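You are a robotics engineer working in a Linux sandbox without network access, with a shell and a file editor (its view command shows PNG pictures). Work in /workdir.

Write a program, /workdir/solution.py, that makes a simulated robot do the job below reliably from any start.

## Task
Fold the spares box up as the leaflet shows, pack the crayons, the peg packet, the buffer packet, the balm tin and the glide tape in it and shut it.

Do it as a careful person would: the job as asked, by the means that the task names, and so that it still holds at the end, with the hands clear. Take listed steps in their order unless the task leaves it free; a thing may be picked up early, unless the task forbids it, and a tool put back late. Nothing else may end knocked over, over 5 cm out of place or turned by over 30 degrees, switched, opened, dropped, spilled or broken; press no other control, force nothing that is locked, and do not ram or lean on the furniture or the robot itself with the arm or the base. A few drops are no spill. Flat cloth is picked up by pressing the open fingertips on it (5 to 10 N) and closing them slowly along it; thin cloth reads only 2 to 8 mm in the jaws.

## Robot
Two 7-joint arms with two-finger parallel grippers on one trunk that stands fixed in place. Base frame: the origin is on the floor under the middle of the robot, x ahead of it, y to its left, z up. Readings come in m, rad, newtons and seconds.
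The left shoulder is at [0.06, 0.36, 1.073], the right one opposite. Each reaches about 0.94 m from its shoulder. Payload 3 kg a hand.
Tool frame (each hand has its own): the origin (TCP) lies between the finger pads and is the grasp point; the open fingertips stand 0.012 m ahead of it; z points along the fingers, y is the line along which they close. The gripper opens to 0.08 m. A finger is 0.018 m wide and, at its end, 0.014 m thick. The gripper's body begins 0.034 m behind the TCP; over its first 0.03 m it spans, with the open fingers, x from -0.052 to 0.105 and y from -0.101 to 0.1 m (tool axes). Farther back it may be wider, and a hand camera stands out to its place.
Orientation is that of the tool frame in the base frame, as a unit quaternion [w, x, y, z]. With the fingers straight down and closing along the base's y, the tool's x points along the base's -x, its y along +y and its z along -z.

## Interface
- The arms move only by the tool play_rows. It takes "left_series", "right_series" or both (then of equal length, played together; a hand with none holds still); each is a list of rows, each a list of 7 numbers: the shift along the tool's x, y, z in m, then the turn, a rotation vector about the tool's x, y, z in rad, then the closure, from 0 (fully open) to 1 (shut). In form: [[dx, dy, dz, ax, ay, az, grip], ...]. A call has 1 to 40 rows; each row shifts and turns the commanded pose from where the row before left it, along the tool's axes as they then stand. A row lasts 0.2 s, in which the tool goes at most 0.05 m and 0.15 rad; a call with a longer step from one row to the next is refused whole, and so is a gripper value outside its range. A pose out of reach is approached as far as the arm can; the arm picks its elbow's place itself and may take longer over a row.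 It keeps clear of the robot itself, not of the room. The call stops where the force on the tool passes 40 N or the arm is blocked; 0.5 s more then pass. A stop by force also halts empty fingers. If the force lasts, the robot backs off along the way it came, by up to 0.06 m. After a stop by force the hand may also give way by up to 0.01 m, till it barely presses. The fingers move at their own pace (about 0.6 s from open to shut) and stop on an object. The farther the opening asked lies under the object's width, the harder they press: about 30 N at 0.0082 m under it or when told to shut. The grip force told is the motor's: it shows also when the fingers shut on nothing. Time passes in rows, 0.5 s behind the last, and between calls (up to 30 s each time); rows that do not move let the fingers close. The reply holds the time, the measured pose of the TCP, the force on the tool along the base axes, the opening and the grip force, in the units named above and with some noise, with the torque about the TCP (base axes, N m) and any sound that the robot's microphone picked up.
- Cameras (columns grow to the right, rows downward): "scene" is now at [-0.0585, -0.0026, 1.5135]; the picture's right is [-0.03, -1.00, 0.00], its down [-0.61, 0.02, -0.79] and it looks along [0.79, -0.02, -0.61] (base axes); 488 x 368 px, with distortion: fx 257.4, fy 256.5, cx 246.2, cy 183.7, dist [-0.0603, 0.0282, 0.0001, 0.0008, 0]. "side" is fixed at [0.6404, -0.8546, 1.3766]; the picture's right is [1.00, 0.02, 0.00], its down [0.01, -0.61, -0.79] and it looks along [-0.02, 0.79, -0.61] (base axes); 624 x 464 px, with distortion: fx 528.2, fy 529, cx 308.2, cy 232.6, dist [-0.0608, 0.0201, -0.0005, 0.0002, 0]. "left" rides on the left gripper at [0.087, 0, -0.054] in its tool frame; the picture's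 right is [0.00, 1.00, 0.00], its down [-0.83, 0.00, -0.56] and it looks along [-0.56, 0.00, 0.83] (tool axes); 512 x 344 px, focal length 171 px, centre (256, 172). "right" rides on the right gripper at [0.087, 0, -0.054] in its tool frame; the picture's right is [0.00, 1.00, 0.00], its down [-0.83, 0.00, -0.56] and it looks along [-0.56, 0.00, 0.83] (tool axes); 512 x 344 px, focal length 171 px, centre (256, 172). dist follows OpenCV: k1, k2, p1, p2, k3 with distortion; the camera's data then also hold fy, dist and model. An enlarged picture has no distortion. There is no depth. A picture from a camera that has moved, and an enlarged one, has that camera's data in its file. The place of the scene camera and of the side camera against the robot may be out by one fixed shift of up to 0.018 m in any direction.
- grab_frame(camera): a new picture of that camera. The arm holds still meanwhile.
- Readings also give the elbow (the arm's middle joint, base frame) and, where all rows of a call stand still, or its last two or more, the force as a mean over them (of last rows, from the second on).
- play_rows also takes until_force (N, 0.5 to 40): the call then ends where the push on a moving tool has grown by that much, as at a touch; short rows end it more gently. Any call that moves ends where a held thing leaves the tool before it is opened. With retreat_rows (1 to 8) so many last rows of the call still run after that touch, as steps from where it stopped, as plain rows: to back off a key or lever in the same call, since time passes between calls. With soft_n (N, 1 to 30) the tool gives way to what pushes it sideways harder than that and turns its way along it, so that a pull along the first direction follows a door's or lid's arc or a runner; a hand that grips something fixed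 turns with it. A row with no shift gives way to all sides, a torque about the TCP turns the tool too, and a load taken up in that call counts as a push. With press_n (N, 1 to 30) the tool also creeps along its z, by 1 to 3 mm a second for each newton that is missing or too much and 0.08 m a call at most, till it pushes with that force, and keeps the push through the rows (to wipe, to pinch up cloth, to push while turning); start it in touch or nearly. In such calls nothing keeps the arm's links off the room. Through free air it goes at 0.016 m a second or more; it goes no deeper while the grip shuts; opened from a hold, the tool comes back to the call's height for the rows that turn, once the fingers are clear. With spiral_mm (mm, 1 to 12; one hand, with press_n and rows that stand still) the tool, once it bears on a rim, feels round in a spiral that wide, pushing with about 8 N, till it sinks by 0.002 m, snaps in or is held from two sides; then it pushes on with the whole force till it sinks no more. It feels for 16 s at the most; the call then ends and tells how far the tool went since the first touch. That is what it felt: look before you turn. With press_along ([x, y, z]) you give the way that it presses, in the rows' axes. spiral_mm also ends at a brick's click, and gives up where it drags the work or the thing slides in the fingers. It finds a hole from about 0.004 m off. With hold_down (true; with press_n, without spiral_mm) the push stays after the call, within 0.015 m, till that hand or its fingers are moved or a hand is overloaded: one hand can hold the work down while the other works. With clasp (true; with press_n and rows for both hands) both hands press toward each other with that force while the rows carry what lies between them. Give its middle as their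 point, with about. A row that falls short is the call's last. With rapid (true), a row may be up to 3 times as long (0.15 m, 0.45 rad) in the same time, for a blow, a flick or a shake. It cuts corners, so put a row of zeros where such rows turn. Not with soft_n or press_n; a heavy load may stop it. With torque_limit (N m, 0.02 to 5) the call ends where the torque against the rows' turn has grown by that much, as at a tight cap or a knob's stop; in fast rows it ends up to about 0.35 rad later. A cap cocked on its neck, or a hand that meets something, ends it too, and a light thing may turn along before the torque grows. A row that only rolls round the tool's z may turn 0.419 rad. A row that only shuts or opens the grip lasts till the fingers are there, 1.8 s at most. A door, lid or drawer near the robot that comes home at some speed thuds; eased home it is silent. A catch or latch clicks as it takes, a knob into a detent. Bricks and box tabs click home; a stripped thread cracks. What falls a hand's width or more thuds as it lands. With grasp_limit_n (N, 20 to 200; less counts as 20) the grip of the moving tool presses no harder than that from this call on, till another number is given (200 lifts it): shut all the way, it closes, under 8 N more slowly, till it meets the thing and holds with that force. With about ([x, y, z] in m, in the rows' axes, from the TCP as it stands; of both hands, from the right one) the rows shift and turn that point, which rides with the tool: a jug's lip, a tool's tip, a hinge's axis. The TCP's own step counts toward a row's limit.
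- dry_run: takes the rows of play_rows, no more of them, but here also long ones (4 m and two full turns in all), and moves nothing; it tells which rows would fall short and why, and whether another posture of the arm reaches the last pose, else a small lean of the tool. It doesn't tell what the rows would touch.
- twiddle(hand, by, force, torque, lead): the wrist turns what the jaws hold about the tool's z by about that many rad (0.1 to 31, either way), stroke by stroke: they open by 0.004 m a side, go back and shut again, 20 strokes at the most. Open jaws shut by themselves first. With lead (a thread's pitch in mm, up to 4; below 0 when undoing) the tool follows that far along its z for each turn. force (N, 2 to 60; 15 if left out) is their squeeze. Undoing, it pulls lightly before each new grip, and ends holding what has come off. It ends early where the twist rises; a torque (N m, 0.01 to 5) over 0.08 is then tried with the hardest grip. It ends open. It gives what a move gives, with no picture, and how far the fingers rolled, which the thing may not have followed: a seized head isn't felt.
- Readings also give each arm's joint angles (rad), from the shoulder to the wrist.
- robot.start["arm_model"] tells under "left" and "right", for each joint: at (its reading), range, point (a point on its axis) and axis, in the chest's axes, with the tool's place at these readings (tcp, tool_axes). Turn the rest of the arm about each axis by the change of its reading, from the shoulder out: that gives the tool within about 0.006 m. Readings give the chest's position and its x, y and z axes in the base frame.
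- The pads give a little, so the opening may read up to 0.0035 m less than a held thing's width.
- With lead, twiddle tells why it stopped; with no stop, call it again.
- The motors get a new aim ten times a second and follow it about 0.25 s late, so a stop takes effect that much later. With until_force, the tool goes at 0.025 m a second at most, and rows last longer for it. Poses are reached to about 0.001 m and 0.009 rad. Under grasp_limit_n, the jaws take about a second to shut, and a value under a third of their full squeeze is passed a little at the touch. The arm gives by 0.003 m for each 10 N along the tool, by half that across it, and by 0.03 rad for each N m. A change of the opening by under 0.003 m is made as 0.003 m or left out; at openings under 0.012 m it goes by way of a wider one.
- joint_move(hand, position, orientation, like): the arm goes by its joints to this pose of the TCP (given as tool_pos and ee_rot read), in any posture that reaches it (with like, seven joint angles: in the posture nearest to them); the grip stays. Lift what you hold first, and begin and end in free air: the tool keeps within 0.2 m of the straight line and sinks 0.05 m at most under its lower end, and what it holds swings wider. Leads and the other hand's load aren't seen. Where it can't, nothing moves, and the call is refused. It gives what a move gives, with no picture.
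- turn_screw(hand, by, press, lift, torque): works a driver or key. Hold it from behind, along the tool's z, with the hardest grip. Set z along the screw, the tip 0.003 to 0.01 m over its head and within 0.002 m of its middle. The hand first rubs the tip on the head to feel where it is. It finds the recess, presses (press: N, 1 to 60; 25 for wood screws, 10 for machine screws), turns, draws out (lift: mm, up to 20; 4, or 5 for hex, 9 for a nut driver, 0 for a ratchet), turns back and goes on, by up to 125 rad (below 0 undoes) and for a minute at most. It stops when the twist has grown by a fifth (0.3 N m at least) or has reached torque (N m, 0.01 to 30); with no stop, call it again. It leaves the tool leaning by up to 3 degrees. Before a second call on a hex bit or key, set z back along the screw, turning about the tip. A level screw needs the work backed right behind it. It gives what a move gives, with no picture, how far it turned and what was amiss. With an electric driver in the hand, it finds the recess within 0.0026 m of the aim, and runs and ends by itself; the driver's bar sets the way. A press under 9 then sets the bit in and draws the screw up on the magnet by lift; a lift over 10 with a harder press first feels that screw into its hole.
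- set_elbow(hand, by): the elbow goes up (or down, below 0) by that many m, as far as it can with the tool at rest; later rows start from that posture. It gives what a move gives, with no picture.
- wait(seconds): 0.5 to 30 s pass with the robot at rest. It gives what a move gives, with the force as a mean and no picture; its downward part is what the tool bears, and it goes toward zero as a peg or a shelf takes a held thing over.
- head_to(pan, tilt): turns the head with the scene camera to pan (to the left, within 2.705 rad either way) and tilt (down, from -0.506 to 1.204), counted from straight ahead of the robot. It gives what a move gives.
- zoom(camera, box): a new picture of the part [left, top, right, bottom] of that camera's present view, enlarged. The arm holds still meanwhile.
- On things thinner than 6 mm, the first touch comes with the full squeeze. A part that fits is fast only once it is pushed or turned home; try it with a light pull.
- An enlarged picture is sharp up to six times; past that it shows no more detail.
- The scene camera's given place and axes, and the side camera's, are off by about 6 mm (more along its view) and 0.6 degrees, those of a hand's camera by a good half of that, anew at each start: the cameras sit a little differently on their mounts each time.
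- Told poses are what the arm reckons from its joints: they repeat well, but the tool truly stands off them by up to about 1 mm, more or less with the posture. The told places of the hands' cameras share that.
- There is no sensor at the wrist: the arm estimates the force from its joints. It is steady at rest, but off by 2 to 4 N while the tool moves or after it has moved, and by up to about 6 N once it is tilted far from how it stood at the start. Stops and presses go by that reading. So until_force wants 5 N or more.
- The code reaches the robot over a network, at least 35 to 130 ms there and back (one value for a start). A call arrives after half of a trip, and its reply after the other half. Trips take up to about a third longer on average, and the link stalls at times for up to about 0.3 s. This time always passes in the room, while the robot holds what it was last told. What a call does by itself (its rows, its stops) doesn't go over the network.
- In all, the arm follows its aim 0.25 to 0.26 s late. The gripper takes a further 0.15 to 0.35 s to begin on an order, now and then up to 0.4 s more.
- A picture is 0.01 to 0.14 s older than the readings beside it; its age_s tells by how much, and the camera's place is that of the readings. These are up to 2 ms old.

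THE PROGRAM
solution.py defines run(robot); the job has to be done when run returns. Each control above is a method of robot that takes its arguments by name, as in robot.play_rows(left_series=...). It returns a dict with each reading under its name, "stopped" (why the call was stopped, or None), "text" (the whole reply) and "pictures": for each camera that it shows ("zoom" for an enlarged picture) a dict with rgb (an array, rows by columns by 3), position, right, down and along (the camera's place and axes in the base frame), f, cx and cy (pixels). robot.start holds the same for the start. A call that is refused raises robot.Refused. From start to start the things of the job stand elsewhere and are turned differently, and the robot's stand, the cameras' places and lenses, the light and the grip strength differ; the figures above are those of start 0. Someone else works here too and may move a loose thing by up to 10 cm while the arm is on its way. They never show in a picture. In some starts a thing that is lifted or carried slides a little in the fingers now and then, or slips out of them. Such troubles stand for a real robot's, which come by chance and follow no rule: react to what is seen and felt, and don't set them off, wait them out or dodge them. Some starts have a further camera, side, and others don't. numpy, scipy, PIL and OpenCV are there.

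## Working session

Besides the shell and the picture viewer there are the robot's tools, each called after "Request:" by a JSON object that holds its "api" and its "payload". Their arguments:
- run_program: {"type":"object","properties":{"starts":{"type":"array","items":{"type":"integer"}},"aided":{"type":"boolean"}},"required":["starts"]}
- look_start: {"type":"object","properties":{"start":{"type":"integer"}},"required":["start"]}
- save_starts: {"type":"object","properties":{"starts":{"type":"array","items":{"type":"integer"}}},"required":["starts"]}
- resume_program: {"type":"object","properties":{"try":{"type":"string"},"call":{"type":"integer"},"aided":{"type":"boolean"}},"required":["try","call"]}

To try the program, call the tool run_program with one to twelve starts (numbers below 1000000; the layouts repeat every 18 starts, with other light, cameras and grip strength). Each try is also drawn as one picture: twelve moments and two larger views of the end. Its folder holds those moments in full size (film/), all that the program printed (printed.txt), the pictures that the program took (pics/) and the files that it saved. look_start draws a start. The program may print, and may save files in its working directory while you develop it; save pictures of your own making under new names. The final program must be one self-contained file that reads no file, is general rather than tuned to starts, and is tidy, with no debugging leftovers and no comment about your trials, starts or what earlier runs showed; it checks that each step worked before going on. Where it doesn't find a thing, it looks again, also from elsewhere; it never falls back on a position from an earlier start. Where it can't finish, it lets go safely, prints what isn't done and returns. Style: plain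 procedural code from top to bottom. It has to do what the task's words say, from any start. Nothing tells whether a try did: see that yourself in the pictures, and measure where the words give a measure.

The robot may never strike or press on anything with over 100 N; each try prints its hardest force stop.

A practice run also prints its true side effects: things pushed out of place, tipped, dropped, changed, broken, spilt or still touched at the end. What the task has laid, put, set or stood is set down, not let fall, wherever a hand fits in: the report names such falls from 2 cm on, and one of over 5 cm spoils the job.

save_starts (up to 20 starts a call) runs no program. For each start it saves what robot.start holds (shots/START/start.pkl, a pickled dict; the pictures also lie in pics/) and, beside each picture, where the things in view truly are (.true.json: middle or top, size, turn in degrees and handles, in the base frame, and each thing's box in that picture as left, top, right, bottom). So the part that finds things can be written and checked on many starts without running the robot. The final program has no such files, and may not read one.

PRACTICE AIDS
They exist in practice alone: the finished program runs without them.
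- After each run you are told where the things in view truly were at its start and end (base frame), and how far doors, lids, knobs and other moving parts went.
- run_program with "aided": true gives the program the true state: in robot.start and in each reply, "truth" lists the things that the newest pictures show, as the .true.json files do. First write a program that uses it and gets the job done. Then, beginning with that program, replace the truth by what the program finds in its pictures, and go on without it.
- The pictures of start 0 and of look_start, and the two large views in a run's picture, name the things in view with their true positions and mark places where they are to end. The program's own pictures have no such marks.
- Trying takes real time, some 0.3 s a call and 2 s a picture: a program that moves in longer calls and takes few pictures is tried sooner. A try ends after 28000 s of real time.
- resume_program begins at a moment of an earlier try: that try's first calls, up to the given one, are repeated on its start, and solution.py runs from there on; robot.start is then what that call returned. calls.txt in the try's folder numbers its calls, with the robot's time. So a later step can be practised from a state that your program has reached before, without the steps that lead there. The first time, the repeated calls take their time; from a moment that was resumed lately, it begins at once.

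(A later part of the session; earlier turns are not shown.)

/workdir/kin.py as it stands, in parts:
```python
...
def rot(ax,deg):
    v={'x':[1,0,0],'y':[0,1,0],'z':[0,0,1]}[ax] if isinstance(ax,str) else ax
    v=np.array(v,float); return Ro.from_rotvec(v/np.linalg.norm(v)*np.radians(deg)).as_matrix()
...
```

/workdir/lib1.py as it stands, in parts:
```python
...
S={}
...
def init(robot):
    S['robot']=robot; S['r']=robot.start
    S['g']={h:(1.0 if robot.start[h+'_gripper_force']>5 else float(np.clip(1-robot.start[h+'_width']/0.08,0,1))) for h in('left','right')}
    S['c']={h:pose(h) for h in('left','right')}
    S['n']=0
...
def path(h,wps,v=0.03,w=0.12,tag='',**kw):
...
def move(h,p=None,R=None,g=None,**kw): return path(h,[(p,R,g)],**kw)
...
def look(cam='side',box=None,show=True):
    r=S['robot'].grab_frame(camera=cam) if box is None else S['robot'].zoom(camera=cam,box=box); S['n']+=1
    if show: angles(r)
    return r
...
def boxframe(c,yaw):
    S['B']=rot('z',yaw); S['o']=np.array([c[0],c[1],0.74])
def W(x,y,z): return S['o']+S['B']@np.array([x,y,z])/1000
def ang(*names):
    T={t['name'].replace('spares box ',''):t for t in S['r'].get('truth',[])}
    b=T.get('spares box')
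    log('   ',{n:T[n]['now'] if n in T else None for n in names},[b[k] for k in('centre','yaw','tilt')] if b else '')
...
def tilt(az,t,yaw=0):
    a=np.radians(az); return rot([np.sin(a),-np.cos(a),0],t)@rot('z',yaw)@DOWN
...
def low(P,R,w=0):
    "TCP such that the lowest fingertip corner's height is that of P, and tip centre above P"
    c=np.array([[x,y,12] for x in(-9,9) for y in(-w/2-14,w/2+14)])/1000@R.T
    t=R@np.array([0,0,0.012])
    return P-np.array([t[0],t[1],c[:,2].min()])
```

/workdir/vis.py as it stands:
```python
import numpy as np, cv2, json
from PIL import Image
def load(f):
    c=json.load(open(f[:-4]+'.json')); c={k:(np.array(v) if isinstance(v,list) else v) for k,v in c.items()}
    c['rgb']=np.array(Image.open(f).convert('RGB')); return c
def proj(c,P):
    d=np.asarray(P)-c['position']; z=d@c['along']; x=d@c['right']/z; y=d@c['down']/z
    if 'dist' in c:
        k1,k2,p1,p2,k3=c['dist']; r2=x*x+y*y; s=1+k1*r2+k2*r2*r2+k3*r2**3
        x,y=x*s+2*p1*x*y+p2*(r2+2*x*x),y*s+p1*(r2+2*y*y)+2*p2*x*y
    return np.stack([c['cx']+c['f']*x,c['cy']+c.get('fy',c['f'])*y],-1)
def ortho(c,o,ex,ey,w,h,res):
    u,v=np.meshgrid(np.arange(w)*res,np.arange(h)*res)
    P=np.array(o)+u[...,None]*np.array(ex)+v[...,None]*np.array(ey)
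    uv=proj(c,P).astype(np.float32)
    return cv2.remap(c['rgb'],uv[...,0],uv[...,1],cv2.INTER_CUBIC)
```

```bash
cd /workdir; ./L 200
```

```text
runs/015_start2
#1 t=3.4 r p [ 0.6952 -0.0798 0.8403] err [-0.4 0.2 0.3] [-0.1 0. -0. ] F [1.2, 1.1, 1.3] w 0.0 30.3
#2 t=4.6 r p [ 0.6952 -0.08 0.7651] err [-0.4 0. 0.1] [ 0.1 -0.2 0.2] F [-1.3, 0.1, 2.6] w 0.0 30.0
#3 t=6.5 r p [ 0.6961 -0.0798 0.7579] err [0.5 0.2 4.9] [-0. -0.2 0.1] F [-4.3, -0.7, 11.7] w 0.0 30.4
#4 t=8.7 r p [ 0.6232 -0.0824 0.7577] err [ 2.5 -0.1 4.7] [ 0.1 -0.5 -0. ] F [7.0, 1.5, 8.5] w 0.0 30.7
 {l side: 0.0} [[0.63, -0.127, 0.741], 0.0, 0]
#5 t=9.7 r p [ 0.6199 -0.0824 0.7832] err [-0.8 -0.1 0.2] [ 0. -0. -0.1] F [2.1, 0.7, -0.4] w 0.0 30.4
#6 t=11.0 r p [ 0.678 -0.127 0.7803] err [-1. 0. 0.3] [0.2 0.1 0.1] F [0.3, 2.3, 0.8] w 0.0 30.2
#7 t=13.8 r p [ 0.6794 -0.1267 0.7577] err [ 0.4 0.3 10.7] [ 0. -0.2 0. ] F [-6.5, -0.8, 24.4] w 0.0 30.8
#8 t=18.3 l p [ 0.4447 -0.1261 0.8678] err [-0.1 0.9 0.1] [0. 0.1 0.3] F [0.7, 0.7, 0.3] w 0.0 30.5
#9 t=20.7 l p [ 0.4439 -0.1266 0.7237] err [-0.9 0.4 1. ] [0. 0.1 0.3] F [0.3, 1.1, -0.2] w 0.0 30.1
#10 t=21.9 l p [ 0.4842 -0.1269 0.7257] err [-0. 0.1 0.8] [0. 0.1 0.3] F [0.4, 1.1, 1.1] w 0.0 30.2
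#11 t=26.3 l p [ 0.5082 -0.1276 0.7809] err [-1.7 -0.6 1.4] [-0.1 0.2 -0. ] F [-5.5, 0.6, -0.9] w 0.0 29.7
 {l side: 75.1, l front ear: 0.0, l back ear: 0.0} [[0.632, -0.127, 0.741], 0.0, 0]
#12 t=30.7 l p [ 0.4798 -0.1272 0.7451] err [-0.2 -0.2 1. ] [-0. 0.1 0.1] F [0.3, 1.0, 1.4] w 0.0 30.3
 {l side: 36.2, l front ear: 0.0, l back ear: 0.0} [[0.632, -0.127, 0.741], 0.0, 0]
#13 t=35.2 l p [ 0.5211 -0.1279 0.7813] err [-2. -0.9 1.3] [0. 0.2 0. ] F [-4.1, 0.9, -0.5] w 0.0 30.4
 {l side: 94.2, l front ear: 0.0, l back ear: 0.0} [[0.632, -0.127, 0.741], 0.0, 0]
#14 t=39.6 l p [ 0.4816 -0.127 0.758 ] err [-1.3 0. 1. ] [0. 0.1 0. ] F [1.0, 2.2, 1.5] w 0.0 30.1
 {l side: 46.7, l front ear: 0.0, l back ear: 0.0} [[0.632, -0.127, 0.741], 0.0, 0]
#15 t=44.0 l p [ 0.5335 -0.1274 0.7778] err [-2.2 -0.4 1.8] [0. 0.1 0. ] F [-4.0, 0.6, 2.5] w 0.0 30.2
 {l side: 113.3, l front ear: 0.0, l back ear: 0.0} [[0.632, -0.127, 0.741], 0.0, 0]
#16 t=48.5 l p [ 0.4893 -0.127 0.7689] err [-0.8 0. 0.8] [-0. 0.1 0.1] F [0.4, 1.3, 1.1] w 0.0 29.9
 {l side: 57.2, l front ear: 0.0, l back ear: 0.0} [[0.632, -0.127, 0.741], 0.0, 0]
#17 t=53.3 l p [ 0.551 -0.1271 0.7865] err [-1.9 -0.1 0.3] [ 0. 0.2 -0.1] F [-5.0, 0.9, 0.3] w 0.0 30.3
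 {l side: 126.4, l front ear: 0.0, l back ear: 0.0} [[0.632, -0.127, 0.741], 0.0, 0]
#18 t=58.1 l p [ 0.4938 -0.127 0.7732] err [-1.2 0. 0.6] [-0. 0.1 0.1] F [1.0, 1.8, 0.9] w 0.0 30.1
 {l side: 66.1, l front ear: 0.0, l back ear: 0.0} [[0.632, -0.127, 0.741], 0.0, 0]
#19 t=63.0 l p [ 0.5564 -0.1274 0.7833] err [-1.3 -0.4 1.6] [0. 0.2 0. ] F [-5.0, 2.1, 3.5] w 0.0 30.4
 {l side: 134.4, l front ear: -0.2, l back ear: -0.2} [[0.632, -0.127, 0.741], 0.0, 0]
#20 t=67.8 l p [ 0.4991 -0.1268 0.7777] err [-1.5 0.2 1.6] [-0. 0.1 0.1] F [0.3, 0.8, 0.8] w 0.0 30.3
 {l side: 72.0, l front ear: -0.4, l back ear: -0.4} [[0.632, -0.127, 0.741], 0.0, 0]
#21 t=72.7 l p [ 0.5587 -0.1273 0.7811] err [-3.1 -0.3 4.7] [0. 0.2 0. ] F [-9.4, 4.1, 8.0] w 0.0 30.5
 {l side: 139.3, l front ear: -8.2, l back ear: -8.1} [[0.632, -0.127, 0.741], 0.0, 0]
#22 t=77.5 l p [ 0.5061 -0.1271 0.7801] err [-0.6 -0.1 1.5] [-0. 0.1 0.1] F [1.1, 1.8, -0.3] w 0.0 30.1
 {l side: 76.9, l front ear: -1.2, l back ear: -1.2} [[0.632, -0.127, 0.741], 0.0, 0]
#23 t=82.3 l p [ 0.5612 -0.1273 0.7786] err [-3.6 -0.3 8.1] [0. 0.1 0. ] F [-9.8, 6.2, 17.1] w 0.0 30.4
 {l side: 144.7, l front ear: -20.3, l back ear: -20.2} [[0.632, -0.127, 0.741], 0.0, 0]
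#24 t=87.3 l p [ 0.5121 -0.127 0.7812] err [-1.1 0. 1.2] [-0. 0.1 0.1] F [1.6, 2.0, 0.2] w 0.0 30.0
 {l side: 81.4, l front ear: -9.8, l back ear: -9.8} [[0.633, -0.127, 0.741], 0.0, 0]
#25 t=92.2 l p [ 0.5637 -0.1273 0.7753] err [-3.1 -0.3 11.1] [-0.3 -0.1 0. ] F [-6.7, 6.0, 23.5] w 0.0 30.7
 {l side: 150.7, l front ear: -39.4, l back ear: -39.3} [[0.633, -0.127, 0.741], 0.0, 0]
#26 t=97.0 l p [ 0.5184 -0.1277 0.7813] err [-1.4 -0.7 1. ] [-0.1 0.1 -0. ] F [0.8, 2.6, -0.1] w 0.0 30.2
 {l side: 89.0, l front ear: -29.4, l back ear: -29.4} [[0.633, -0.127, 0.741], 0.0, 0]
 {l side: 89.3} [[0.633, -0.127, 0.741], 0.0, 0]
 ANG {l side: 89.3, r side: 1.0, l back ear: -29.4, l front ear: -29.4, back wall: 0.0, front wall: 0.1, r back ear: 0.0, r front ear: 0.0, wall top: -0.0} [[0.633, -0.127, 0.741], 0.0, 0]
```

```bash
cd /workdir; cat lib1.py > solution.py; cat >> solution.py <<'EOF'
def run(robot):
    init(robot); boxframe([0.697,-0.125],1.75); B=S['B']
    h='right'; Z=np.array([0,0,1.])
    def K(x,z,lam=-3,y=-40):
        l=np.radians(lam); u=-B[:,0]
        zt=np.sin(l)*u-np.cos(l)*Z; n=np.cos(l)*u+np.sin(l)*Z; R=np.stack([np.cross(n,zt),n,zt],1)
        return W(x,y,z+14*abs(np.sin(l)))-0.04*n-0.012*zt,R,0
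    move('left',[0.55,0.35,1.05])
    path(h,[K(-156,80)]); path(h,[K(-156,8)])
    RL=B@tilt(270,45,90)
    move('left',low(W(30,200,80),RL),RL,1)
    move('left',low(W(30,20,30),RL))
    move('left',low(W(30,20,-8),RL),v=0.003)
    for push,lam in ((4,-3),(7,-3),(5,-10)):
        path(h,[K(-156,8,lam)]); path(h,[K(-156,0,lam)],v=0.004)
        path(h,[K(-148+push,0,lam)],v=0.002); ang('left side')
        for th in (4,8,16,24,32):
            t=np.radians(th)
            path(h,[K(-96+push-52*np.cos(t),52*np.sin(t),lam)],v=0.004); ang('left side')
        path(h,[K(-160,30,lam)])
    look('side')
EOF
```

```text
(no output)
```

Request:
{"api": "run_program", "payload": {"starts": [2], "aided": true}}

```text
start 2: the program ran to its end; ended at 45 s after 34 calls; force stops 0; side effects: spares box is still touched; picture: runs/016_start2/film.png
truly, at the start (base frame, m): spares box middle [0.697, -0.125, 0.741], turned 2.0 degrees; crayons middle [0.639, 0.299, 0.749], turned 6.0 degrees; spares box inside top [0.697, -0.123, 0.743], turned 2.0 degrees; peg packet middle [0.811, 0.279, 0.75], turned -116.0 degrees; buffer packet middle [0.607, -0.393, 0.749], turned -69.0 degrees; balm tin middle [0.718, -0.372, 0.75], turned -72.0 degrees; glide tape middle [0.816, -0.428, 0.749], turned -102.0 degrees; spares box lid flap middle [0.688, 0.197, 0.741], turned to 0.0 degrees (shut 90.0, open 0.0); spares box lid middle [0.691, 0.094, 0.741], turned to 0.0 degrees (shut 90.0, open 0.0); spares box left lid wing middle [0.579, 0.094, 0.741], turned to 0.0 degrees (shut 90.0, open 0.0); spares box right lid wing middle [0.802, 0.101, 0.741], turned to 0.0 degrees (shut 90.0, open 0.0); spares box left front ear middle [0.578, -0.241, 0.741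], turned to -0.0 degrees (shut 90.0, open 0.0); spares box back wall middle [0.694, -0.013, 0.741], turned to -0.0 degrees (shut 90.0, open 0.0); spares box left back ear middle [0.572, -0.017, 0.741], turned to 0.0 degrees (shut 90.0, open 0.0); spares box right back ear middle [0.816, -0.01, 0.741], turned to 0.0 degrees (shut 90.0, open 0.0); spares box inner wall middle [0.702, -0.294, 0.741], turned to -0.0 degrees (shut 90.0, open 0.0)
truly, at the end (base frame, m): spares box middle [0.701, -0.125, 0.741], turned 2.0 degrees; crayons middle [0.639, 0.299, 0.749], turned 6.0 degrees; spares box inside top [0.701, -0.124, 0.743], turned 2.0 degrees; peg packet middle [0.811, 0.279, 0.75], turned -116.0 degrees; buffer packet middle [0.607, -0.393, 0.749], turned -69.0 degrees; balm tin middle [0.718, -0.372, 0.75], turned -72.0 degrees; glide tape middle [0.816, -0.428, 0.749], turned -102.0 degrees; spares box left side middle [0.579, -0.13, 0.742], turned to 0.0 degrees (shut 90.0, open 0.0); spares box back wall middle [0.696, -0.013, 0.741], turned to 0.0 degrees (shut 90.0, open 0.0); spares box left front ear middle [0.583, -0.243, 0.742], turned to 0.0 degrees (shut 90.0, open 0.0); spares box right side middle [0.823, -0.12, 0.742], turned to 0.0 degrees (shut 90.0, open 0.0); spares box right back ear middle [0.818, -0.009, 0.742], turned to 0.0 degrees (shut 90.0, open 0.0); spares box front wall middle [0.705, -0.237, 0.742], turned to 0.0 degrees (shut 90.0, open 0.0); spares box left back ear middle [0.574, -0.018, 0.742], turned to 0.0 degrees (shut 90.0, open 0.0); spares box right front ear middle [0.827, -0.233, 0.742], turned to 0.0 degrees (shut 90.0, open 0.0); spares box wall top middle [0.706, -0.266, 0.742], turned to -0.0 degrees (shut 90.0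, open 0.0)
truly, parts that move: spares box lid flap turns from 90 (shut) to 0 (open) degrees: 0 at the start, 0 to 0 on the way, 0 at the end; spares box lid turns from 90 (shut) to 0 (open) degrees: 0 at the start, 0 to 0 on the way, 0 at the end; spares box left lid wing turns from 90 (shut) to 0 (open) degrees: 0 at the start, 0 to 0 on the way, 0 at the end; spares box right lid wing turns from 90 (shut) to 0 (open) degrees: 0 at the start, 0 to 0 on the way, 0 at the end; spares box left front ear turns from 90 (shut) to 0 (open) degrees: -0 at the start, -0 to -0 on the way, 0 at the end; spares box back wall turns from 90 (shut) to 0 (open) degrees: -0 at the start, -0 to -0 on the way, 0 at the end; spares box left back ear turns from 90 (shut) to 0 (open) degrees: 0 at the start, 0 to 0 on the way, 0 at the end; spares box right back ear turns from 90 (shut) to 0 (open) degrees: 0 at the start, 0 to 0 on the way, 0 at the end
```

```bash
cd /workdir; ./L 200
```

```text
runs/016_start2
#1 t=2.0 l p [0.5498 0.3503 1.0495] err [-0.2 0.3 -0.5] [-0.1 0. -0.1] F [-0.8, 0.1, -0.9] w 0.0799 0.0
#2 t=5.5 r p [ 0.5819 -0.1686 0.8352] err [ 0.3 -0.1 0.4] [-0. -0.1 0.1] F [-1.8, 0.1, 2.9] w 0.0799 0.0
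#3 t=6.8 r p [ 0.5808 -0.1688 0.7626] err [-0.8 -0.3 -0.2] [-0.1 -0.2 0. ] F [-1.6, 1.2, 2.8] w 0.0799 0.1
#4 t=10.5 l p [0.7199 0.0843 0.8345] err [-0.7 -0. -0.3] [ 0.1 0.1 -0.3] F [-0.5, 0.1, 0.5] w 0.0 30.2
#5 t=12.6 l p [ 0.7252 -0.0945 0.7841] err [-0.9 1.1 -0.7] [ 0.2 -0. -0.3] F [0.7, 1.4, 1.1] w 0.0 30.6
#6 t=15.8 l p [ 0.7259 -0.0945 0.7584] err [-0.2 1.1 11.6] [-0.3 -0.3 -0.3] F [-7.0, 4.1, 23.6] w 0.0 30.3
#7 t=16.7 r p [ 0.5808 -0.1684 0.7634] err [-0.8 0.1 0.6] [-0.1 -0.2 0. ] F [0.8, 1.2, 1.2] w 0.0799 0.0
#8 t=17.7 r p [ 0.5814 -0.1686 0.7553] err [-0.2 -0.1 0.5] [-0. -0.1 0. ] F [-0.9, 1.1, 1.6] w 0.0799 0.1
#9 t=19.6 r p [ 0.5919 -0.1684 0.7553] err [-1.7 -0.2 0.5] [-0. 0.1 0. ] F [-5.1, 0.5, 2.6] w 0.0799 0.1
 {l side: -0.0} [[0.698, -0.125, 0.741], 2.0, 0]
#10 t=20.4 r p [ 0.592 -0.1686 0.7575] err [-1.7 -0.4 -0.9] [-0.1 0. 0. ] F [-5.0, 1.9, -0.8] w 0.0799 0.5
 {l side: 2.6} [[0.699, -0.125, 0.741], 2.0, 0]
#11 t=21.2 r p [ 0.5923 -0.1687 0.761 ] err [-1.8 -0.5 -1. ] [-0. -0.1 0. ] F [-3.5, 1.8, -2.6] w 0.0799 0.0
 {l side: 6.1} [[0.699, -0.125, 0.741], 2.0, 0]
#12 t=22.3 r p [ 0.5956 -0.1677 0.7691] err [-0. 0.4 -0. ] [ 0. -0.2 0. ] F [0.0, 2.1, 0.1] w 0.0799 0.1
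 {l side: 0.6} [[0.699, -0.125, 0.741], 2.0, 0]
#13 t=23.3 r p [ 0.5973 -0.168 0.7764] err [-0.8 0. 0.4] [-0.1 -0.2 -0.1] F [0.1, 0.9, -1.0] w 0.0799 0.0
 {l side: 0.6} [[0.699, -0.125, 0.741], 2.0, 0]
#14 t=24.3 r p [ 0.6011 -0.1685 0.7827] err [-0.4 -0.6 0.3] [ 0. -0.2 -0. ] F [0.6, 0.6, -0.6] w 0.0799 0.1
 {l side: 0.6} [[0.699, -0.125, 0.741], 2.0, 0]
#15 t=25.2 r p [ 0.5769 -0.169 0.7847] err [-0.7 -0.3 -0.1] [-0.1 -0.3 0. ] F [0.0, 0.6, 4.0] w 0.0799 0.0
#16 t=26.0 r p [ 0.5812 -0.1689 0.7631] err [-0.4 -0.4 0.3] [ 0. -0.2 0. ] F [-1.2, 0.2, 2.1] w 0.0799 0.1
#17 t=27.1 r p [ 0.5813 -0.1682 0.7556] err [-0.3 0.3 0.8] [-0. -0.1 0. ] F [0.4, -0.4, 3.8] w 0.0799 0.0
#18 t=29.3 r p [ 0.5926 -0.1682 0.7547] err [-4. -0.1 -0.1] [-0.1 0.5 0.2] F [-11.9, 0.4, 4.9] w 0.0799 0.1
 {l side: 0.4} [[0.699, -0.125, 0.741], 2.0, 0]
#19 t=30.1 r p [ 0.5935 -0.1684 0.7559] err [-3.2 -0.3 -2.5] [-0.1 0.3 0.2] F [-9.4, -1.3, 0.0] w 0.0799 0.9
 {l side: 1.7} [[0.7, -0.125, 0.741], 2.0, 0]
#20 t=31.0 r p [ 0.5942 -0.1687 0.7598] err [-2.9 -0.6 -2.2] [-0.2 0.2 0.2] F [-8.9, -1.0, -0.9] w 0.0799 0.4
 {l side: 5.8} [[0.7, -0.125, 0.741], 2.0, 0]
#21 t=32.0 r p [ 0.5956 -0.169 0.7659] err [-3. -1. -3.2] [-0.2 0.1 0.2] F [-7.9, -0.1, -2.5] w 0.0799 0.0
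 {l side: 12.7} [[0.7, -0.125, 0.741], 2.0, 0]
#22 t=33.1 r p [ 0.601 -0.168 0.776] err [-0.1 -0.1 0. ] [-0.1 -0.2 0. ] F [-0.6, 0.7, 0.1] w 0.0799 0.0
 {l side: 0.0} [[0.701, -0.125, 0.741], 2.0, 0]
#23 t=34.1 r p [ 0.6038 -0.1681 0.7818] err [-0.7 -0.3 -0.6] [-0. -0.2 -0. ] F [-1.9, 1.2, 0.1] w 0.0799 0.1
 {l side: 0.0} [[0.701, -0.125, 0.741], 2.0, 0]
#24 t=35.0 r p [ 0.5772 -0.1688 0.785 ] err [-0.4 -0.1 0.2] [-0.1 -0.3 0. ] F [1.4, 0.9, -0.2] w 0.0799 0.1
#25 t=36.1 r p [ 0.5793 -0.1681 0.7692] err [-0.3 0.5 0. ] [-0.1 0.1 -0.1] F [1.1, -0.7, 3.1] w 0.0799 0.0
#26 t=37.1 r p [ 0.5793 -0.1681 0.7615] err [-0.3 0.5 0.3] [-0.1 0.2 -0. ] F [0.8, 0.5, 2.6] w 0.0799 0.1
#27 t=39.1 r p [ 0.5921 -0.1683 0.7614] err [-0.5 -0.1 0.2] [-0.1 0.3 0.1] F [-0.8, 2.0, 2.5] w 0.0799 0.0
 {l side: 0.0} [[0.701, -0.125, 0.741], 2.0, 0]
#28 t=40.0 r p [ 0.5926 -0.1682 0.7655] err [-0.1 0. 0.7] [-0.1 0.1 -0.1] F [0.8, 2.2, 1.8] w 0.0799 0.1
 {l side: 0.0} [[0.701, -0.125, 0.741], 2.0, 0]
#29 t=40.8 r p [ 0.5927 -0.1683 0.7688] err [-0.4 -0.1 0.4] [-0.1 0.1 -0.1] F [-0.3, 1.1, 1.2] w 0.0799 0.1
 {l side: 0.0} [[0.701, -0.125, 0.741], 2.0, 0]
#30 t=41.9 r p [ 0.5947 -0.1686 0.7757] err [ 0.1 -0.5 0.2] [-0.1 0.1 -0.1] F [-0.8, 1.6, 0.9] w 0.0799 0.2
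 {l side: 0.0} [[0.701, -0.125, 0.741], 2.0, 0]
#31 t=42.9 r p [ 0.5966 -0.1682 0.7824] err [-0.5 -0.1 0.1] [-0.1 0.1 -0.1] F [0.0, 2.0, 0.1] w 0.0799 0.1
 {l side: 0.0} [[0.701, -0.125, 0.741], 2.0, 0]
#32 t=43.9 r p [ 0.6002 -0.1676 0.7889] err [-0.3 0.4 0.1] [-0.1 0.1 -0.1] F [-1.8, 1.6, 1.1] w 0.0799 0.0
 {l side: 0.0} [[0.701, -0.125, 0.741], 2.0, 0]
#33 t=44.8 r p [ 0.5751 -0.1686 0.7921] err [-0.5 0.1 0.9] [-0.1 -0.1 -0.1] F [1.3, 1.1, 1.8] w 0.0799 0.0
 ANG {l side: 0.0, back wall: 0.0, l front ear: 0.0, r side: 0.0, r back ear: 0.0, front wall: 0.0, l back ear: 0.0, r front ear: 0.0, wall top: -0.0} [[0.701, -0.125, 0.741], 2.0, 0]
```

```bash
cd /workdir; cat > w/o.py <<'EOF'
import sys; sys.path.insert(0,'/workdir')
from vis import *
from kin import rot
import glob
B=rot('z',1.75); o=np.array([0.697,-0.125,0.7426])
ims=[]
for f in ['runs/003_start2/pics/004_right.png','runs/003_start2/pics/008_right.png','runs/003_start2/pics/005_zoom.png','runs/003_start2/pics/009_zoom.png']:
    c=load(f); print(f,c['position'],c['f'])
    im=ortho(c,o+B@np.array([0.17,0.37,0]),-B[:,1],-B[:,0],590,340,0.001)
    ims.append(im)
Image.fromarray(np.vstack([np.hstack(ims[:2]),np.hstack(ims[2:])])).save('w/a.png')
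EOF
python w/o.py
```

```text
runs/003_start2/pics/004_right.png [ 0.557 -0.049  1.011] 171.0
runs/003_start2/pics/008_right.png [ 0.631 -0.028  1.082] 171.0
runs/003_start2/pics/005_zoom.png [ 0.557 -0.049  1.011] 514.9
runs/003_start2/pics/009_zoom.png [ 0.631 -0.028  1.082] 257.5
```

View /workdir/w/a.png

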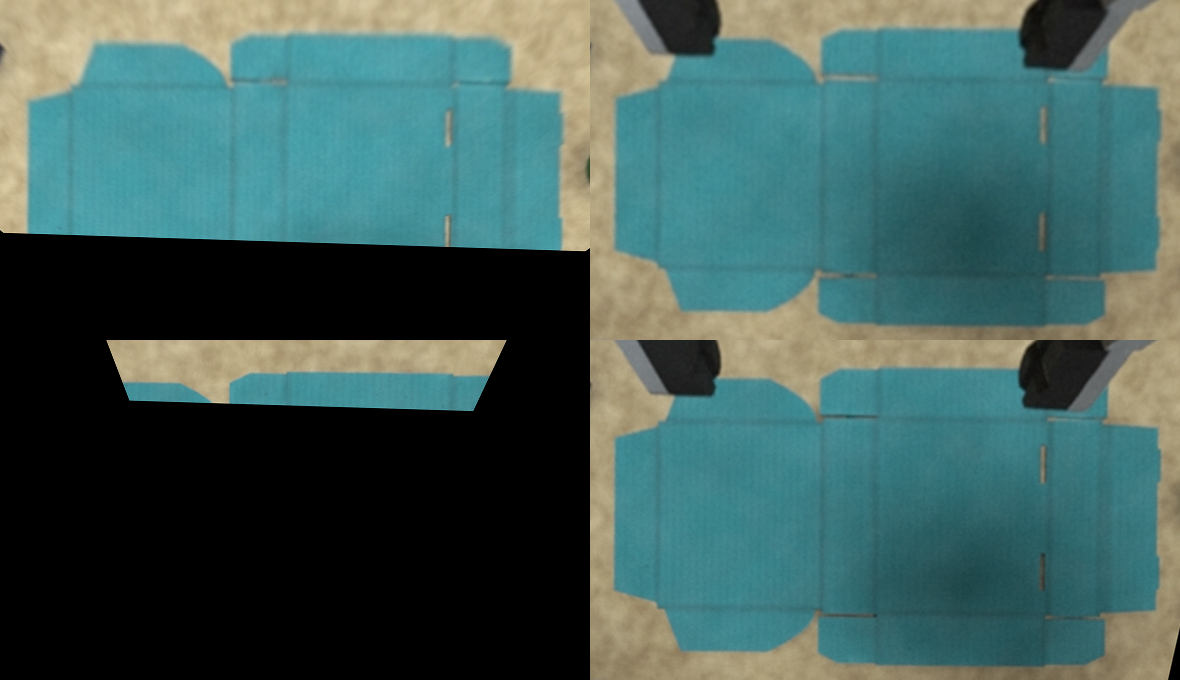

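```bash
cd /workdir; cat > lib2.py <<'EOF'
import numpy as np
from scipy.spatial.transform import Rotation as Ro
np.set_printoptions(precision=3,suppress=True,linewidth=200)
S={}
HANDS=('left','right')
LOG=open('log.txt','w')
def log(*a): print(*a,file=LOG,flush=True)
DOWN=np.diag([-1.,1,-1])
def sind(a): return np.sin(np.radians(a))
def cosd(a): return np.cos(np.radians(a))
def rotz(a): return Ro.from_rotvec([0,0,a],degrees=True).as_matrix()
def axes(q): return Ro.from_rotvec([q[4],-q[3],0],degrees=True).as_matrix()@rotz(q[5])@DOWN
def measured(h,near=0):
    r=S['r']; w,x,y,z=r[h+'_ee_rot']; R=Ro.from_quat([x,y,z,w]).as_matrix()
    n=np.hypot(R[0,2],R[1,2]); lean=R[:2,2]/max(n,1e-9)*np.degrees(np.arctan2(n,-R[2,2]))
    M=axes([0,0,0,*lean,0]).T@R; yaw=-np.degrees(np.arctan2(M[1,0],M[0,0]))
    yaw=near+(yaw-near+180)%360-180
    return np.array([*(1000*np.array(r[h+'_tool_pos'])),*lean,yaw,1000*r[h+'_width']])
def init(robot,yaws=(0,0)):
    S['robot']=robot; S['r']=robot.start; S['n']=0; S['T']={}
    for h,y in zip(HANDS,yaws):
        S[h]=measured(h,y)
        if S[h][6]>79: S[h][6]=80
        if robot.start[h+'_gripper_force']>5: S[h][6]=0
def rep(hs,tag=''):
    r=S['r']; out=[]
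    for h in hs:
        m=measured(h,S[h][5]); e=m-S[h]
        out.append(f"{h[0].upper()} e{np.round(e[:3],1)} F{np.round(r[h+'_ft_force'],0)}"+(f" rot{np.round(e[3:6],0)}" if abs(e[3:6]).max()>1.2 else '')+(f" w{m[6]:.1f}" if abs(e[6])>1 else ''))
    extra=[l[:230] for l in r['text'].split('\n') if not l.startswith(('left_','right_','time_s','chest','head pan','left joints','right joints'))]
    log(f"#{S['n']}",tag,*out,*extra)
def move(left=None,right=None,v=30,w=7,tag='',quiet=False,**kw):
    """left/right: lists of poses [x,y,z mm, lean x, lean y, yaw deg, opening mm]"""
    ways={h:np.vstack([S[h],q]) for h,q in (('left',left),('right',right)) if q is not None}
    legs=len(next(iter(ways.values())))-1
    rows={h:[] for h in ways}
    for k in range(legs):
        n=max(max(np.linalg.norm(q[k+1,:3]-q[k,:3])/v,np.linalg.norm(q[k+1,3:6]-q[k,3:6])/w) for q in ways.values())
        n=max(1,int(np.ceil(n-1e-6)))
        for h,q in ways.items():
            st=np.linspace(q[k],q[k+1],n+1)
            for a,b in zip(st,st[1:]):
                R=axes(a)
                rows[h].append([*map(float,R.T@(b[:3]-a[:3])/1000),*map(float,Ro.from_matrix(R.T@axes(b)).as_rotvec()),float(np.clip(1-b[6]/80,0,1))])
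    N=len(next(iter(rows.values())))
    for i in range(0,N,40):
        S['r']=S['robot'].play_rows(**{h+'_series':rows[h][i:i+40] for h in rows},**kw); S['n']+=1
        if S['r']['stopped']: break
    for h,q in ways.items(): S[h]=q[-1].copy()
    bad=S['r']['stopped'] or 'out of reach' in S['r']['text'] or 'would meet' in S['r']['text']
    if bad or not quiet: rep(ways,tag)
    if bad or 'until_force' in kw:
        far=max(np.linalg.norm(measured(h)[:3]-S[h][:3]) for h in ways)
        for h in ways: S[h][:6]=measured(h,S[h][5])[:6]
        if bad and 'until_force' not in kw and far>8: raise SystemExit('stopped')
    return S['r']
def go(h,*q,**kw): return move(**{h:list(q)},**kw)
def wait(s=0.5):
    S['r']=S['robot'].wait(seconds=s); S['n']+=1
def look(cam='side',box=None):
    r=S['robot'].grab_frame(camera=cam) if box is None else S['robot'].zoom(camera=cam,box=box); S['n']+=1
    S['r']={**S['r'],'truth':r.get('truth',[])}
    return r
SH={'left side':'sN','right side':'sF','left front ear':'eNf','right front ear':'eFf','left back ear':'eNb','right back ear':'eFb','front wall':'h1','wall top':'h2','inner wall':'h3','back wall':'h4','lid':'h5','lid flap':'flap','left lid wing':'wN','right lid wing':'wF'}
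def ang(*names):
    T={SH.get(t['name'].replace('spares box ',''),t['name']):t for t in S['r'].get('truth',[])}
    b=T.get('spares box')
    log('   ',' '.join(f"{n}={T[n]['now']}" for n in (names or SH.values()) if n in T),[b[k] for k in('centre','yaw','tilt')] if b else '')
def frame(x,y,yaw): S['o']=np.array([x,y,740.]); S['yaw']=yaw
def refit():
    T={t['name']:t for t in S['r']['truth']}; b=T['spares box']; yaw=b['yaw']
    for n,Y in (('spares box lid flap',301),('spares box inner wall',-145),('spares box lid',137.5)):
        if n in T and abs(T[n]['pivot'][2]-0.741)<0.003:
            d=(np.array(T[n]['pivot'])-b['centre'])*np.sign(Y); yaw=np.degrees(np.arctan2(-d[0],d[1])); break
    frame(b['centre'][0]*1000,b['centre'][1]*1000,yaw); log('   frame',S['o'],round(yaw,1))
def at(P,lean=(0,0),yaw=0,w=0,off=(0,0,12)):
    """pose with the tool point off at the box point P"""
    B=rotz(S['yaw']); q=np.array([0,0,0,*(B[:2,:2]@lean),yaw+S['yaw'],w],float)
    q[:3]=S['o']+B@np.array(P,float)-axes(q)@np.array(off,float)
    return q
def low(P,lean=(0,0),yaw=0,w=0):
    q=at(P,lean,yaw,w); R=axes(q); q[2]+=9*abs(R[2,0])+(w/2+14)*abs(R[2,1]); return q
def touch(P,n,lean=(0,0),yaw=0):
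    """pose of shut fingers whose tip bears on the box point P of a face with outward normal n"""
    R=axes(at(P,lean,yaw)); d=-R.T@rotz(S['yaw'])@np.array(n,float)
    return at(P,lean,yaw,0,(9*np.clip(d[0]*4,-1,1),14*np.clip(d[1]*4,-1,1),12))
def up(q,dz): q=np.array(q,float); q[2]+=dz; return q
def wid(q,w): q=np.array(q,float); q[6]=w; return q
PARK={'left':np.array([450,330,1000,0,0,0,0.]),'right':np.array([450,-400,1000,0,0,0,0.])}
def park(h,dz=120):
    q=up(S[h],dz); go(h,q,PARK[h],v=45,w=8,quiet=True)
def hold(h,P,lean,yaw,w=0,depth=11):
    go(h,low([P[0],P[1],130],lean,yaw,w),low([P[0],P[1],10],lean,yaw,w),v=40,w=8,quiet=True)
    go(h,low([P[0],P[1],3-depth],lean,yaw,w),v=4,tag='hold')
EOF
cat > ops.py <<'EOF'
def drag(x,y,yaw):
    P={'left':((0,220),(0,-10),90),'right':((0,-40),(0,10),-90)}
    def both(z): return {h:[low([*p,z],l,a)] for h,(p,l,a) in P.items()}
    move(**both(120),v=40,w=8,quiet=True); move(**both(10),quiet=True); move(**both(-2),v=4)
    frame(x,y,yaw); move(**both(-2),v=8); move(**both(5),v=4,quiet=True); move(**both(80),quiet=True)
def tiltop(top=50):
    park('right',40)
    hold('left',(118,131),(0,0),-180,80,depth=11)
    lean=(28,14)
    def E(a,r=244,dz=0): return at([96-r*cosd(a),-20,r*sind(a)+dz],lean,0,0,(-9,0,-6))
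    go('right',E(0,280,100),E(0,280,-10),E(0,244,-10),v=40)
    go('right',*[E(a) for a in np.linspace(0,top,11)],v=8,tag='T'); ang()
    go('right',*[E(a) for a in np.linspace(top,15,6)],v=10,tag='T back'); ang()
    go('left',up(S['left'],45),v=4); ang()
    go('right',*[E(a) for a in np.linspace(15,0,4)],E(0,244,-10),v=6); ang()
    go('right',E(0,280,-10),E(0,280,100),quiet=True)
EOF
cat lib2.py ops.py > solution.py; cat >> solution.py <<'EOF'
def run(robot):
    init(robot); refit()
    drag(578-10,-125,0); ang(); refit()
    tiltop(); look('side'); ang()
EOF
```

```text
(no output)
```

Request:
{"api": "run_program", "payload": {"starts": [2], "aided": true}}

```text
start 2: the program ran to its end; ended at 49 s after 16 calls; force stops 0; side effects: none; picture: runs/017_start2/film.png
truly, at the start (base frame, m): spares box middle [0.697, -0.125, 0.741], turned 2.0 degrees; crayons middle [0.639, 0.299, 0.749], turned 6.0 degrees; spares box inside top [0.697, -0.123, 0.743], turned 2.0 degrees; peg packet middle [0.811, 0.279, 0.75], turned -116.0 degrees; buffer packet middle [0.607, -0.393, 0.749], turned -69.0 degrees; balm tin middle [0.718, -0.372, 0.75], turned -72.0 degrees; glide tape middle [0.816, -0.428, 0.749], turned -102.0 degrees; spares box lid flap middle [0.688, 0.197, 0.741], turned to 0.0 degrees (shut 90.0, open 0.0); spares box lid middle [0.691, 0.094, 0.741], turned to 0.0 degrees (shut 90.0, open 0.0); spares box left lid wing middle [0.579, 0.094, 0.741], turned to 0.0 degrees (shut 90.0, open 0.0); spares box right lid wing middle [0.802, 0.101, 0.741], turned to 0.0 degrees (shut 90.0, open 0.0); spares box left front ear middle [0.578, -0.241, 0.741], turned to -0.0 degrees (shut 90.0, open 0.0); spares box back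 wall middle [0.694, -0.013, 0.741], turned to -0.0 degrees (shut 90.0, open 0.0); spares box left back ear middle [0.572, -0.017, 0.741], turned to 0.0 degrees (shut 90.0, open 0.0); spares box right back ear middle [0.816, -0.01, 0.741], turned to 0.0 degrees (shut 90.0, open 0.0); spares box inner wall middle [0.702, -0.294, 0.741], turned to -0.0 degrees (shut 90.0, open 0.0)
truly, at the end (base frame, m): spares box middle [0.589, -0.125, 0.742], turned 2.0 degrees; crayons middle [0.639, 0.299, 0.749], turned 6.0 degrees; spares box inside top [0.589, -0.123, 0.743], turned 2.0 degrees; peg packet middle [0.811, 0.279, 0.75], turned -116.0 degrees; buffer packet middle [0.607, -0.393, 0.749], turned -69.0 degrees; balm tin middle [0.718, -0.372, 0.75], turned -72.0 degrees; glide tape middle [0.816, -0.428, 0.749], turned -102.0 degrees; spares box right back ear middle [0.707, -0.009, 0.748], turned to 0.1 degrees (shut 90.0, open 0.0); spares box right lid wing middle [0.694, 0.101, 0.746], turned to 13.6 degrees (shut 90.0, open 0.0); spares box left side middle [0.467, -0.129, 0.742], turned to 1.3 degrees (shut 90.0, open 0.0); spares box back wall middle [0.586, -0.013, 0.742], turned to 0.0 degrees (shut 90.0, open 0.0); spares box right side middle [0.711, -0.121, 0.748], turned to 14.6 degrees (shut 90.0, open 0.0); spares box lid middle [0.582, 0.094, 0.742], turned to -0.0 degrees (shut 90.0, open 0.0); spares box left front ear middle [0.471, -0.241, 0.742], turned to 0.0 degrees (shut 90.0, open 0.0); spares box left back ear middle [0.464, -0.017, 0.742], turned to 0.0 degrees (shut 90.0, open 0.0); spares box lid flap middle [0.579, 0.197, 0.742], turned to 0.0 degrees (shut 90.0, open 0.0)
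truly, parts that move: spares box lid flap turns from 90 (shut) to 0 (open) degrees: 0 at the start, 0 to 0 on the way, 0 at the end; spares box lid turns from 90 (shut) to 0 (open) degrees: 0 at the start, -0.3 to 1.7 on the way, -0 at the end; spares box left lid wing turns from 90 (shut) to 0 (open) degrees: 0 at the start, 0 to 0 on the way, 0 at the end; spares box right lid wing turns from 90 (shut) to 0 (open) degrees: 0 at the start, 0 to 42.7 on the way, 13.6 at the end; spares box left front ear turns from 90 (shut) to 0 (open) degrees: -0 at the start, -0 to -0 on the way, 0 at the end; spares box back wall turns from 90 (shut) to 0 (open) degrees: -0 at the start, -0 to 1.2 on the way, 0 at the end; spares box left back ear turns from 90 (shut) to 0 (open) degrees: 0 at the start, 0 to 0 on the way, 0 at the end; spares box right back ear turns from 90 (shut) to 0 (open) degrees: 0 at the start, 0 to 2 on the way, 0.1 at the end
```

```bash
cd /workdir; ./L 300
```

```text
runs/017_start2
 frame [ 697. -125. 740.] 1.7
#3 L e[-0.3 0.1 5.6] F[-3. 2. 12.] R e[ 0. -0.5 5.1] F[-5. 1. 13.]
#4 L e[2.9 0.8 5.6] F[ 7. 2. 12.] R e[ 1.5 -0. 5.3] F[6. 0. 9.]
 sN=0.0 eNf=0.0 h1=0.0 h2=0.0 h4=-0.0 h5=0.0 flap=0.0 wN=0.0 wF=0.0 [[0.582, -0.125, 0.742], 1.0, 0]
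 frame [ 582. -125. 740.] 0.8
#9 hold L e[ 0.2 0. 11.7] F[-8. 6. 23.] w77.7
#10 R e[-0.9 -0.2 -0.1] F[-0. 0. 7.]
#11 T R e[-2.1 -0.8 0.2] F[-1. 1. 3.]
 sN=7.5 sF=45.7 eNf=0.0 eNb=0.0 eFb=2.0 h1=0.0 h4=1.2 h5=1.7 wF=42.7 [[0.618, -0.126, 0.815], 1.0, 46]
#12 T back R e[-0.6 0.1 0.1] F[2. 3. 7.]
 sN=1.4 sF=13.8 eNf=0.0 eNb=0.0 eFb=0.1 h1=0.0 h4=-0.0 h5=0.1 wF=12.5 [[0.588, -0.127, 0.765], 1.0, 14]
#13 L e[-0.2 0.7 -0.2] F[-0. 1. -1.]
 sN=1.4 sF=14.6 eNf=0.0 eNb=0.0 eFb=0.1 h1=0.0 h4=0.0 h5=-0.3 wF=13.6 [[0.588, -0.126, 0.764], 2.0, 14]
#14 R e[-0.9 -0.2 -0.4] F[1. 1. 7.]
 sN=1.3 sF=14.6 eNf=0.0 eNb=0.0 eFb=0.1 h1=0.0 h4=0.0 h5=-0.0 wF=13.6 [[0.589, -0.125, 0.742], 2.0, 0]
 sN=1.3 sF=14.6 eNf=0.0 eNb=0.0 eFb=0.1 h4=0.0 h5=-0.0 flap=0.0 wF=13.6 [[0.589, -0.125, 0.742], 2.0, 0]
```

```bash
cd /workdir; cat >> ops.py <<'EOF'
def arc(s,X0,Y,a,r,lean,yaw,under=0):
    "finger on the outer face of a side panel (s=+1 far, -1 near) at fold angle a"
    u=np.array([s*cosd(a),0,sind(a)]); n=np.array([s*sind(a),0,-cosd(a)])
    return touch(np.array([s*X0,Y,1.5])+r*u+1.5*n,n,lean,yaw)
def farpush(X0,H,Y,top=145,h='right',lean=(-8,15),yaw=180):
    def Q(a):
        # the finger's face bears on the panel's edge until the panel is upright, then its tip on the face
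        if a<80:
            e=np.array([X0+H*cosd(a)+1.5*sind(a),Y,1.5+H*sind(a)-1.5*cosd(a)])
            d=min(14,e[2]-6)
            return at(e-[0.004*(80-a)*10,0,0],lean,yaw,0,(-9,0,12-d))
        return arc(1,X0,Y,a,H-14,lean,yaw)
    q=Q(14); out=q.copy(); out[0]+=12
    go(h,up(out,120),up(out,10),v=40,w=8,quiet=True); go(h,out,q,v=4,tag='far in'); ang('sF','wF')
    go(h,*[Q(a) for a in (20,30,40)],v=4,tag='far 40'); ang('sF','wF')
    go(h,*[Q(a) for a in (50,60,70,90,100)],v=5,tag='far 100'); ang('sF','wF')
    go(h,*[Q(a) for a in np.linspace(110,top,5)],v=5,tag='far top'); ang('sF','wF','eFf','eFb')
    go(h,*[Q(a) for a in np.linspace(top,85,5)],up(Q(75),0),v=8,quiet=True)
    q=S[h].copy(); q[0]+=8; go(h,q,up(q,60),quiet=True); ang()
def nearpush(X0,H,Y,top=145,h='left',lean=(48,-10),yaw=0):
    def Q(a): return arc(-1,X0,Y,a,H-14,lean,yaw)
    q=Q(-25); out=q.copy(); out[0]-=40
    go(h,up(out,140),out,q,v=40,w=8,tag='near in')
    go(h,*[Q(a) for a in np.linspace(-10,90,8)],v=6,tag='near 90'); ang('sN','wN')
    go(h,*[Q(a) for a in np.linspace(100,top,5)],v=5,tag='near top'); ang('sN','wN','eNf','eNb')
    go(h,*[Q(a) for a in np.linspace(top,70,6)],v=8,quiet=True)
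    q=S[h].copy(); q[0]-=20; go(h,q,up(q,80),quiet=True); ang()
EOF
cat lib2.py ops.py > solution.py; cat >> solution.py <<'EOF'
def run(robot):
    init(robot,(-180,0)); refit()
    go('left',up(S['left'],80),quiet=True)
    park('right',40)
    hold('left',(-15,50),(20,-15),0,0,depth=13)
    farpush(96,52,-30)
    park('right'); park('left'); refit()
    hold('right',(25,-40),(8,15),180,0,depth=13)
    nearpush(96,52,30)
    look('side'); ang()
EOF
```

```text
(no output)
```

Request:
{"api": "resume_program", "payload": {"try": "017_start2", "call": 16, "aided": true}}

```text
start 2: the program ran to its end; ended at 112 s after 21 calls; force stops 0; side effects: spares box is still touched; picture: runs/018_start2/film.png
truly, at the start (base frame, m): spares box middle [0.697, -0.125, 0.741], turned 2.0 degrees; crayons middle [0.639, 0.299, 0.749], turned 6.0 degrees; spares box inside top [0.697, -0.123, 0.743], turned 2.0 degrees; peg packet middle [0.811, 0.279, 0.75], turned -116.0 degrees; buffer packet middle [0.607, -0.393, 0.749], turned -69.0 degrees; balm tin middle [0.718, -0.372, 0.75], turned -72.0 degrees; glide tape middle [0.816, -0.428, 0.749], turned -102.0 degrees; spares box lid flap middle [0.688, 0.197, 0.741], turned to 0.0 degrees (shut 90.0, open 0.0); spares box lid middle [0.691, 0.094, 0.741], turned to 0.0 degrees (shut 90.0, open 0.0); spares box left lid wing middle [0.579, 0.094, 0.741], turned to 0.0 degrees (shut 90.0, open 0.0); spares box right lid wing middle [0.802, 0.101, 0.741], turned to 0.0 degrees (shut 90.0, open 0.0); spares box left front ear middle [0.578, -0.241, 0.741], turned to -0.0 degrees (shut 90.0, open 0.0); spares box back wall middle [0.694, -0.013, 0.741], turned to -0.0 degrees (shut 90.0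, open 0.0); spares box left back ear middle [0.572, -0.017, 0.741], turned to 0.0 degrees (shut 90.0, open 0.0); spares box right back ear middle [0.816, -0.01, 0.741], turned to 0.0 degrees (shut 90.0, open 0.0); spares box inner wall middle [0.702, -0.294, 0.741], turned to -0.0 degrees (shut 90.0, open 0.0)
truly, at the end (base frame, m): spares box middle [0.593, -0.125, 0.741], turned 0.0 degrees; crayons middle [0.639, 0.299, 0.749], turned 6.0 degrees; spares box inside top [0.593, -0.123, 0.743], turned 0.0 degrees; peg packet middle [0.811, 0.279, 0.75], turned -116.0 degrees; buffer packet middle [0.607, -0.393, 0.749], turned -69.0 degrees; balm tin middle [0.718, -0.372, 0.75], turned -72.0 degrees; glide tape middle [0.816, -0.428, 0.749], turned -102.0 degrees; spares box front wall middle [0.593, -0.237, 0.742], turned to 0.1 degrees (shut 90.0, open 0.0); spares box right side middle [0.698, -0.125, 0.766], turned to 71.0 degrees (shut 90.0, open 0.0); spares box wall top middle [0.593, -0.266, 0.742], turned to -0.0 degrees (shut 90.0, open 0.0); spares box left side middle [0.488, -0.124, 0.766], turned to 69.7 degrees (shut 90.0, open 0.0); spares box right front ear middle [0.698, -0.238, 0.765], turned to -1.0 degrees (shut 90.0, open 0.0); spares box inner wall middle [0.592, -0.294, 0.742], turned to -0.0 degrees (shut 90.0, open 0.0); spares box left back ear middle [0.487, -0.013, 0.765], turned to -1.3 degrees (shut 90.0, open 0.0); spares box left front ear middle [0.487, -0.237, 0.765], turned to -1.3 degrees (shut 90.0, open 0.0); spares box back wall middle [0.593, -0.012, 0.741], turned to 0.0 degrees (shut 90.0, open 0.0)
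truly, parts that move: spares box lid flap turns from 90 (shut) to 0 (open) degrees: 0 at the start, 0 to 0 on the way, 0 at the end; spares box lid turns from 90 (shut) to 0 (open) degrees: 0 at the start, -0.3 to 1.7 on the way, -0 at the end; spares box left lid wing turns from 90 (shut) to 0 (open) degrees: 0 at the start, 0 to 0 on the way, 0 at the end; spares box right lid wing turns from 90 (shut) to 0 (open) degrees: 0 at the start, 0 to 42.7 on the way, 13.6 at the end; spares box left front ear turns from 90 (shut) to 0 (open) degrees: -0 at the start, -1.3 to -0 on the way, -1.3 at the end; spares box back wall turns from 90 (shut) to 0 (open) degrees: -0 at the start, -0 to 1.2 on the way, 0 at the end; spares box left back ear turns from 90 (shut) to 0 (open) degrees: 0 at the start, -1.3 to 0 on the way, -1.3 at the end; spares box right back ear turns from 90 (shut) to 0 (open) degrees: 0 at the start, -2.9 to 2 on the way, -1 at the end
```

```bash
cd /workdir; ./L 400
```

```text
runs/018_start2
 frame [ 589. -125. 740.] 1.7
#4 hold L e[-0.3 -0.3 10.5] F[-6. 6. 21.]
#6 far in R e[2.5 0.1 2.9] F[7. 0. 1.]
 sF=16.8 [[0.59, -0.126, 0.741], 2.0, 0]
#7 far 40 R e[ 4.1 -2.2 4.1] F[13. 1. 3.]
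 sF=36.4 [[0.59, -0.126, 0.741], 1.0, 0]
#8 far 100 R e[ 1.7 -0.8 1.6] F[7. 2. 0.]
 sF=98.1 [[0.59, -0.126, 0.741], 1.0, 0]
#9 far top R e[ 3.5 -3.8 4. ] F[ 8. -3. 7.]
 sF=136.3 eFf=-3.0 eFb=-2.9 [[0.59, -0.126, 0.741], 1.0, 0]
 sN=1.3 sF=71.1 eFf=-1.0 eNb=0.0 eFb=-1.0 h1=0.0 h4=0.0 h5=-0.0 wN=0.0 [[0.59, -0.126, 0.741], 1.0, 0]
 frame [ 589. -125. 740.] 1.3
#15 hold R e[ 0.8 -0.3 10.2] F[-5. -1. 25.]
#16 near in L e[-1.1 0.9 -0.2] F[-1. 1. 0.]
#17 near 90 L e[-2.7 -0.3 1. ] F[-4. 2. 0.]
 sN=84.3 [[0.591, -0.125, 0.741], 1.0, 0]
#18 near top L e[-3.6 0.1 1.3] F[-8. 2. -0.]
 sN=135.0 eNf=-1.2 eNb=-1.2 [[0.593, -0.125, 0.741], 0.0, 0]
 sN=69.7 sF=71.0 eNf=-1.3 eFf=-1.0 eNb=-1.3 h1=0.1 h2=-0.0 h3=-0.0 h4=0.0 [[0.593, -0.125, 0.741], 0.0, 0]
 sN=69.7 sF=71.0 eNf=-1.3 eFf=-1.0 eNb=-1.3 h1=0.1 h2=-0.0 h3=-0.0 h4=0.0 [[0.593, -0.125, 0.741], 0.0, 0]
```

```bash
cd /workdir; cat >> ops.py <<'EOF'
def ear(s,e,sig,top=155,h='right',lean=(0,10),yaw=90,hg=34,r=37):
    u=np.array([s*cosd(sig),0,sind(sig)]); m=np.array([-s*sind(sig),0,cosd(sig)]); Y=np.array([0,e,0.])
    def Q(a):
        d=Y*cosd(a)+m*sind(a); n=Y*sind(a)-m*cosd(a)
        return touch(np.array([s*96,1+e*83,1.5])+hg*u+r*d+1.5*n,n,lean,yaw)
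    q=Q(-25)
    go(h,up(q,60),q,v=30,w=8,quiet=True)
    go(h,*[Q(a) for a in np.linspace(-10,top,12)],v=7,tag='ear'); ang('sN','sF','eNf','eFf','eNb','eFb')
    go(h,*[Q(a) for a in np.linspace(top-15,80,5)],up(Q(75),60),v=10,quiet=True); ang('sN','sF','eNf','eFf','eNb','eFb')
EOF
cat lib2.py ops.py > solution.py; cat >> solution.py <<'EOF'
def run(robot):
    init(robot,(0,180)); refit()
    go('right',up(S['right'],120),quiet=True)
    park('left',20); go('right',at([0,-120,150],(0,10),90),quiet=True)
    hold('left',(0,250),(0,-20),-90,0,depth=13)
    for s,e in ((1,-1),(-1,-1),(-1,1),(1,1)): ear(s,e,71)
    park('right'); look('side',[150,150,450,370]); ang()
EOF
```

```text
(no output)
```

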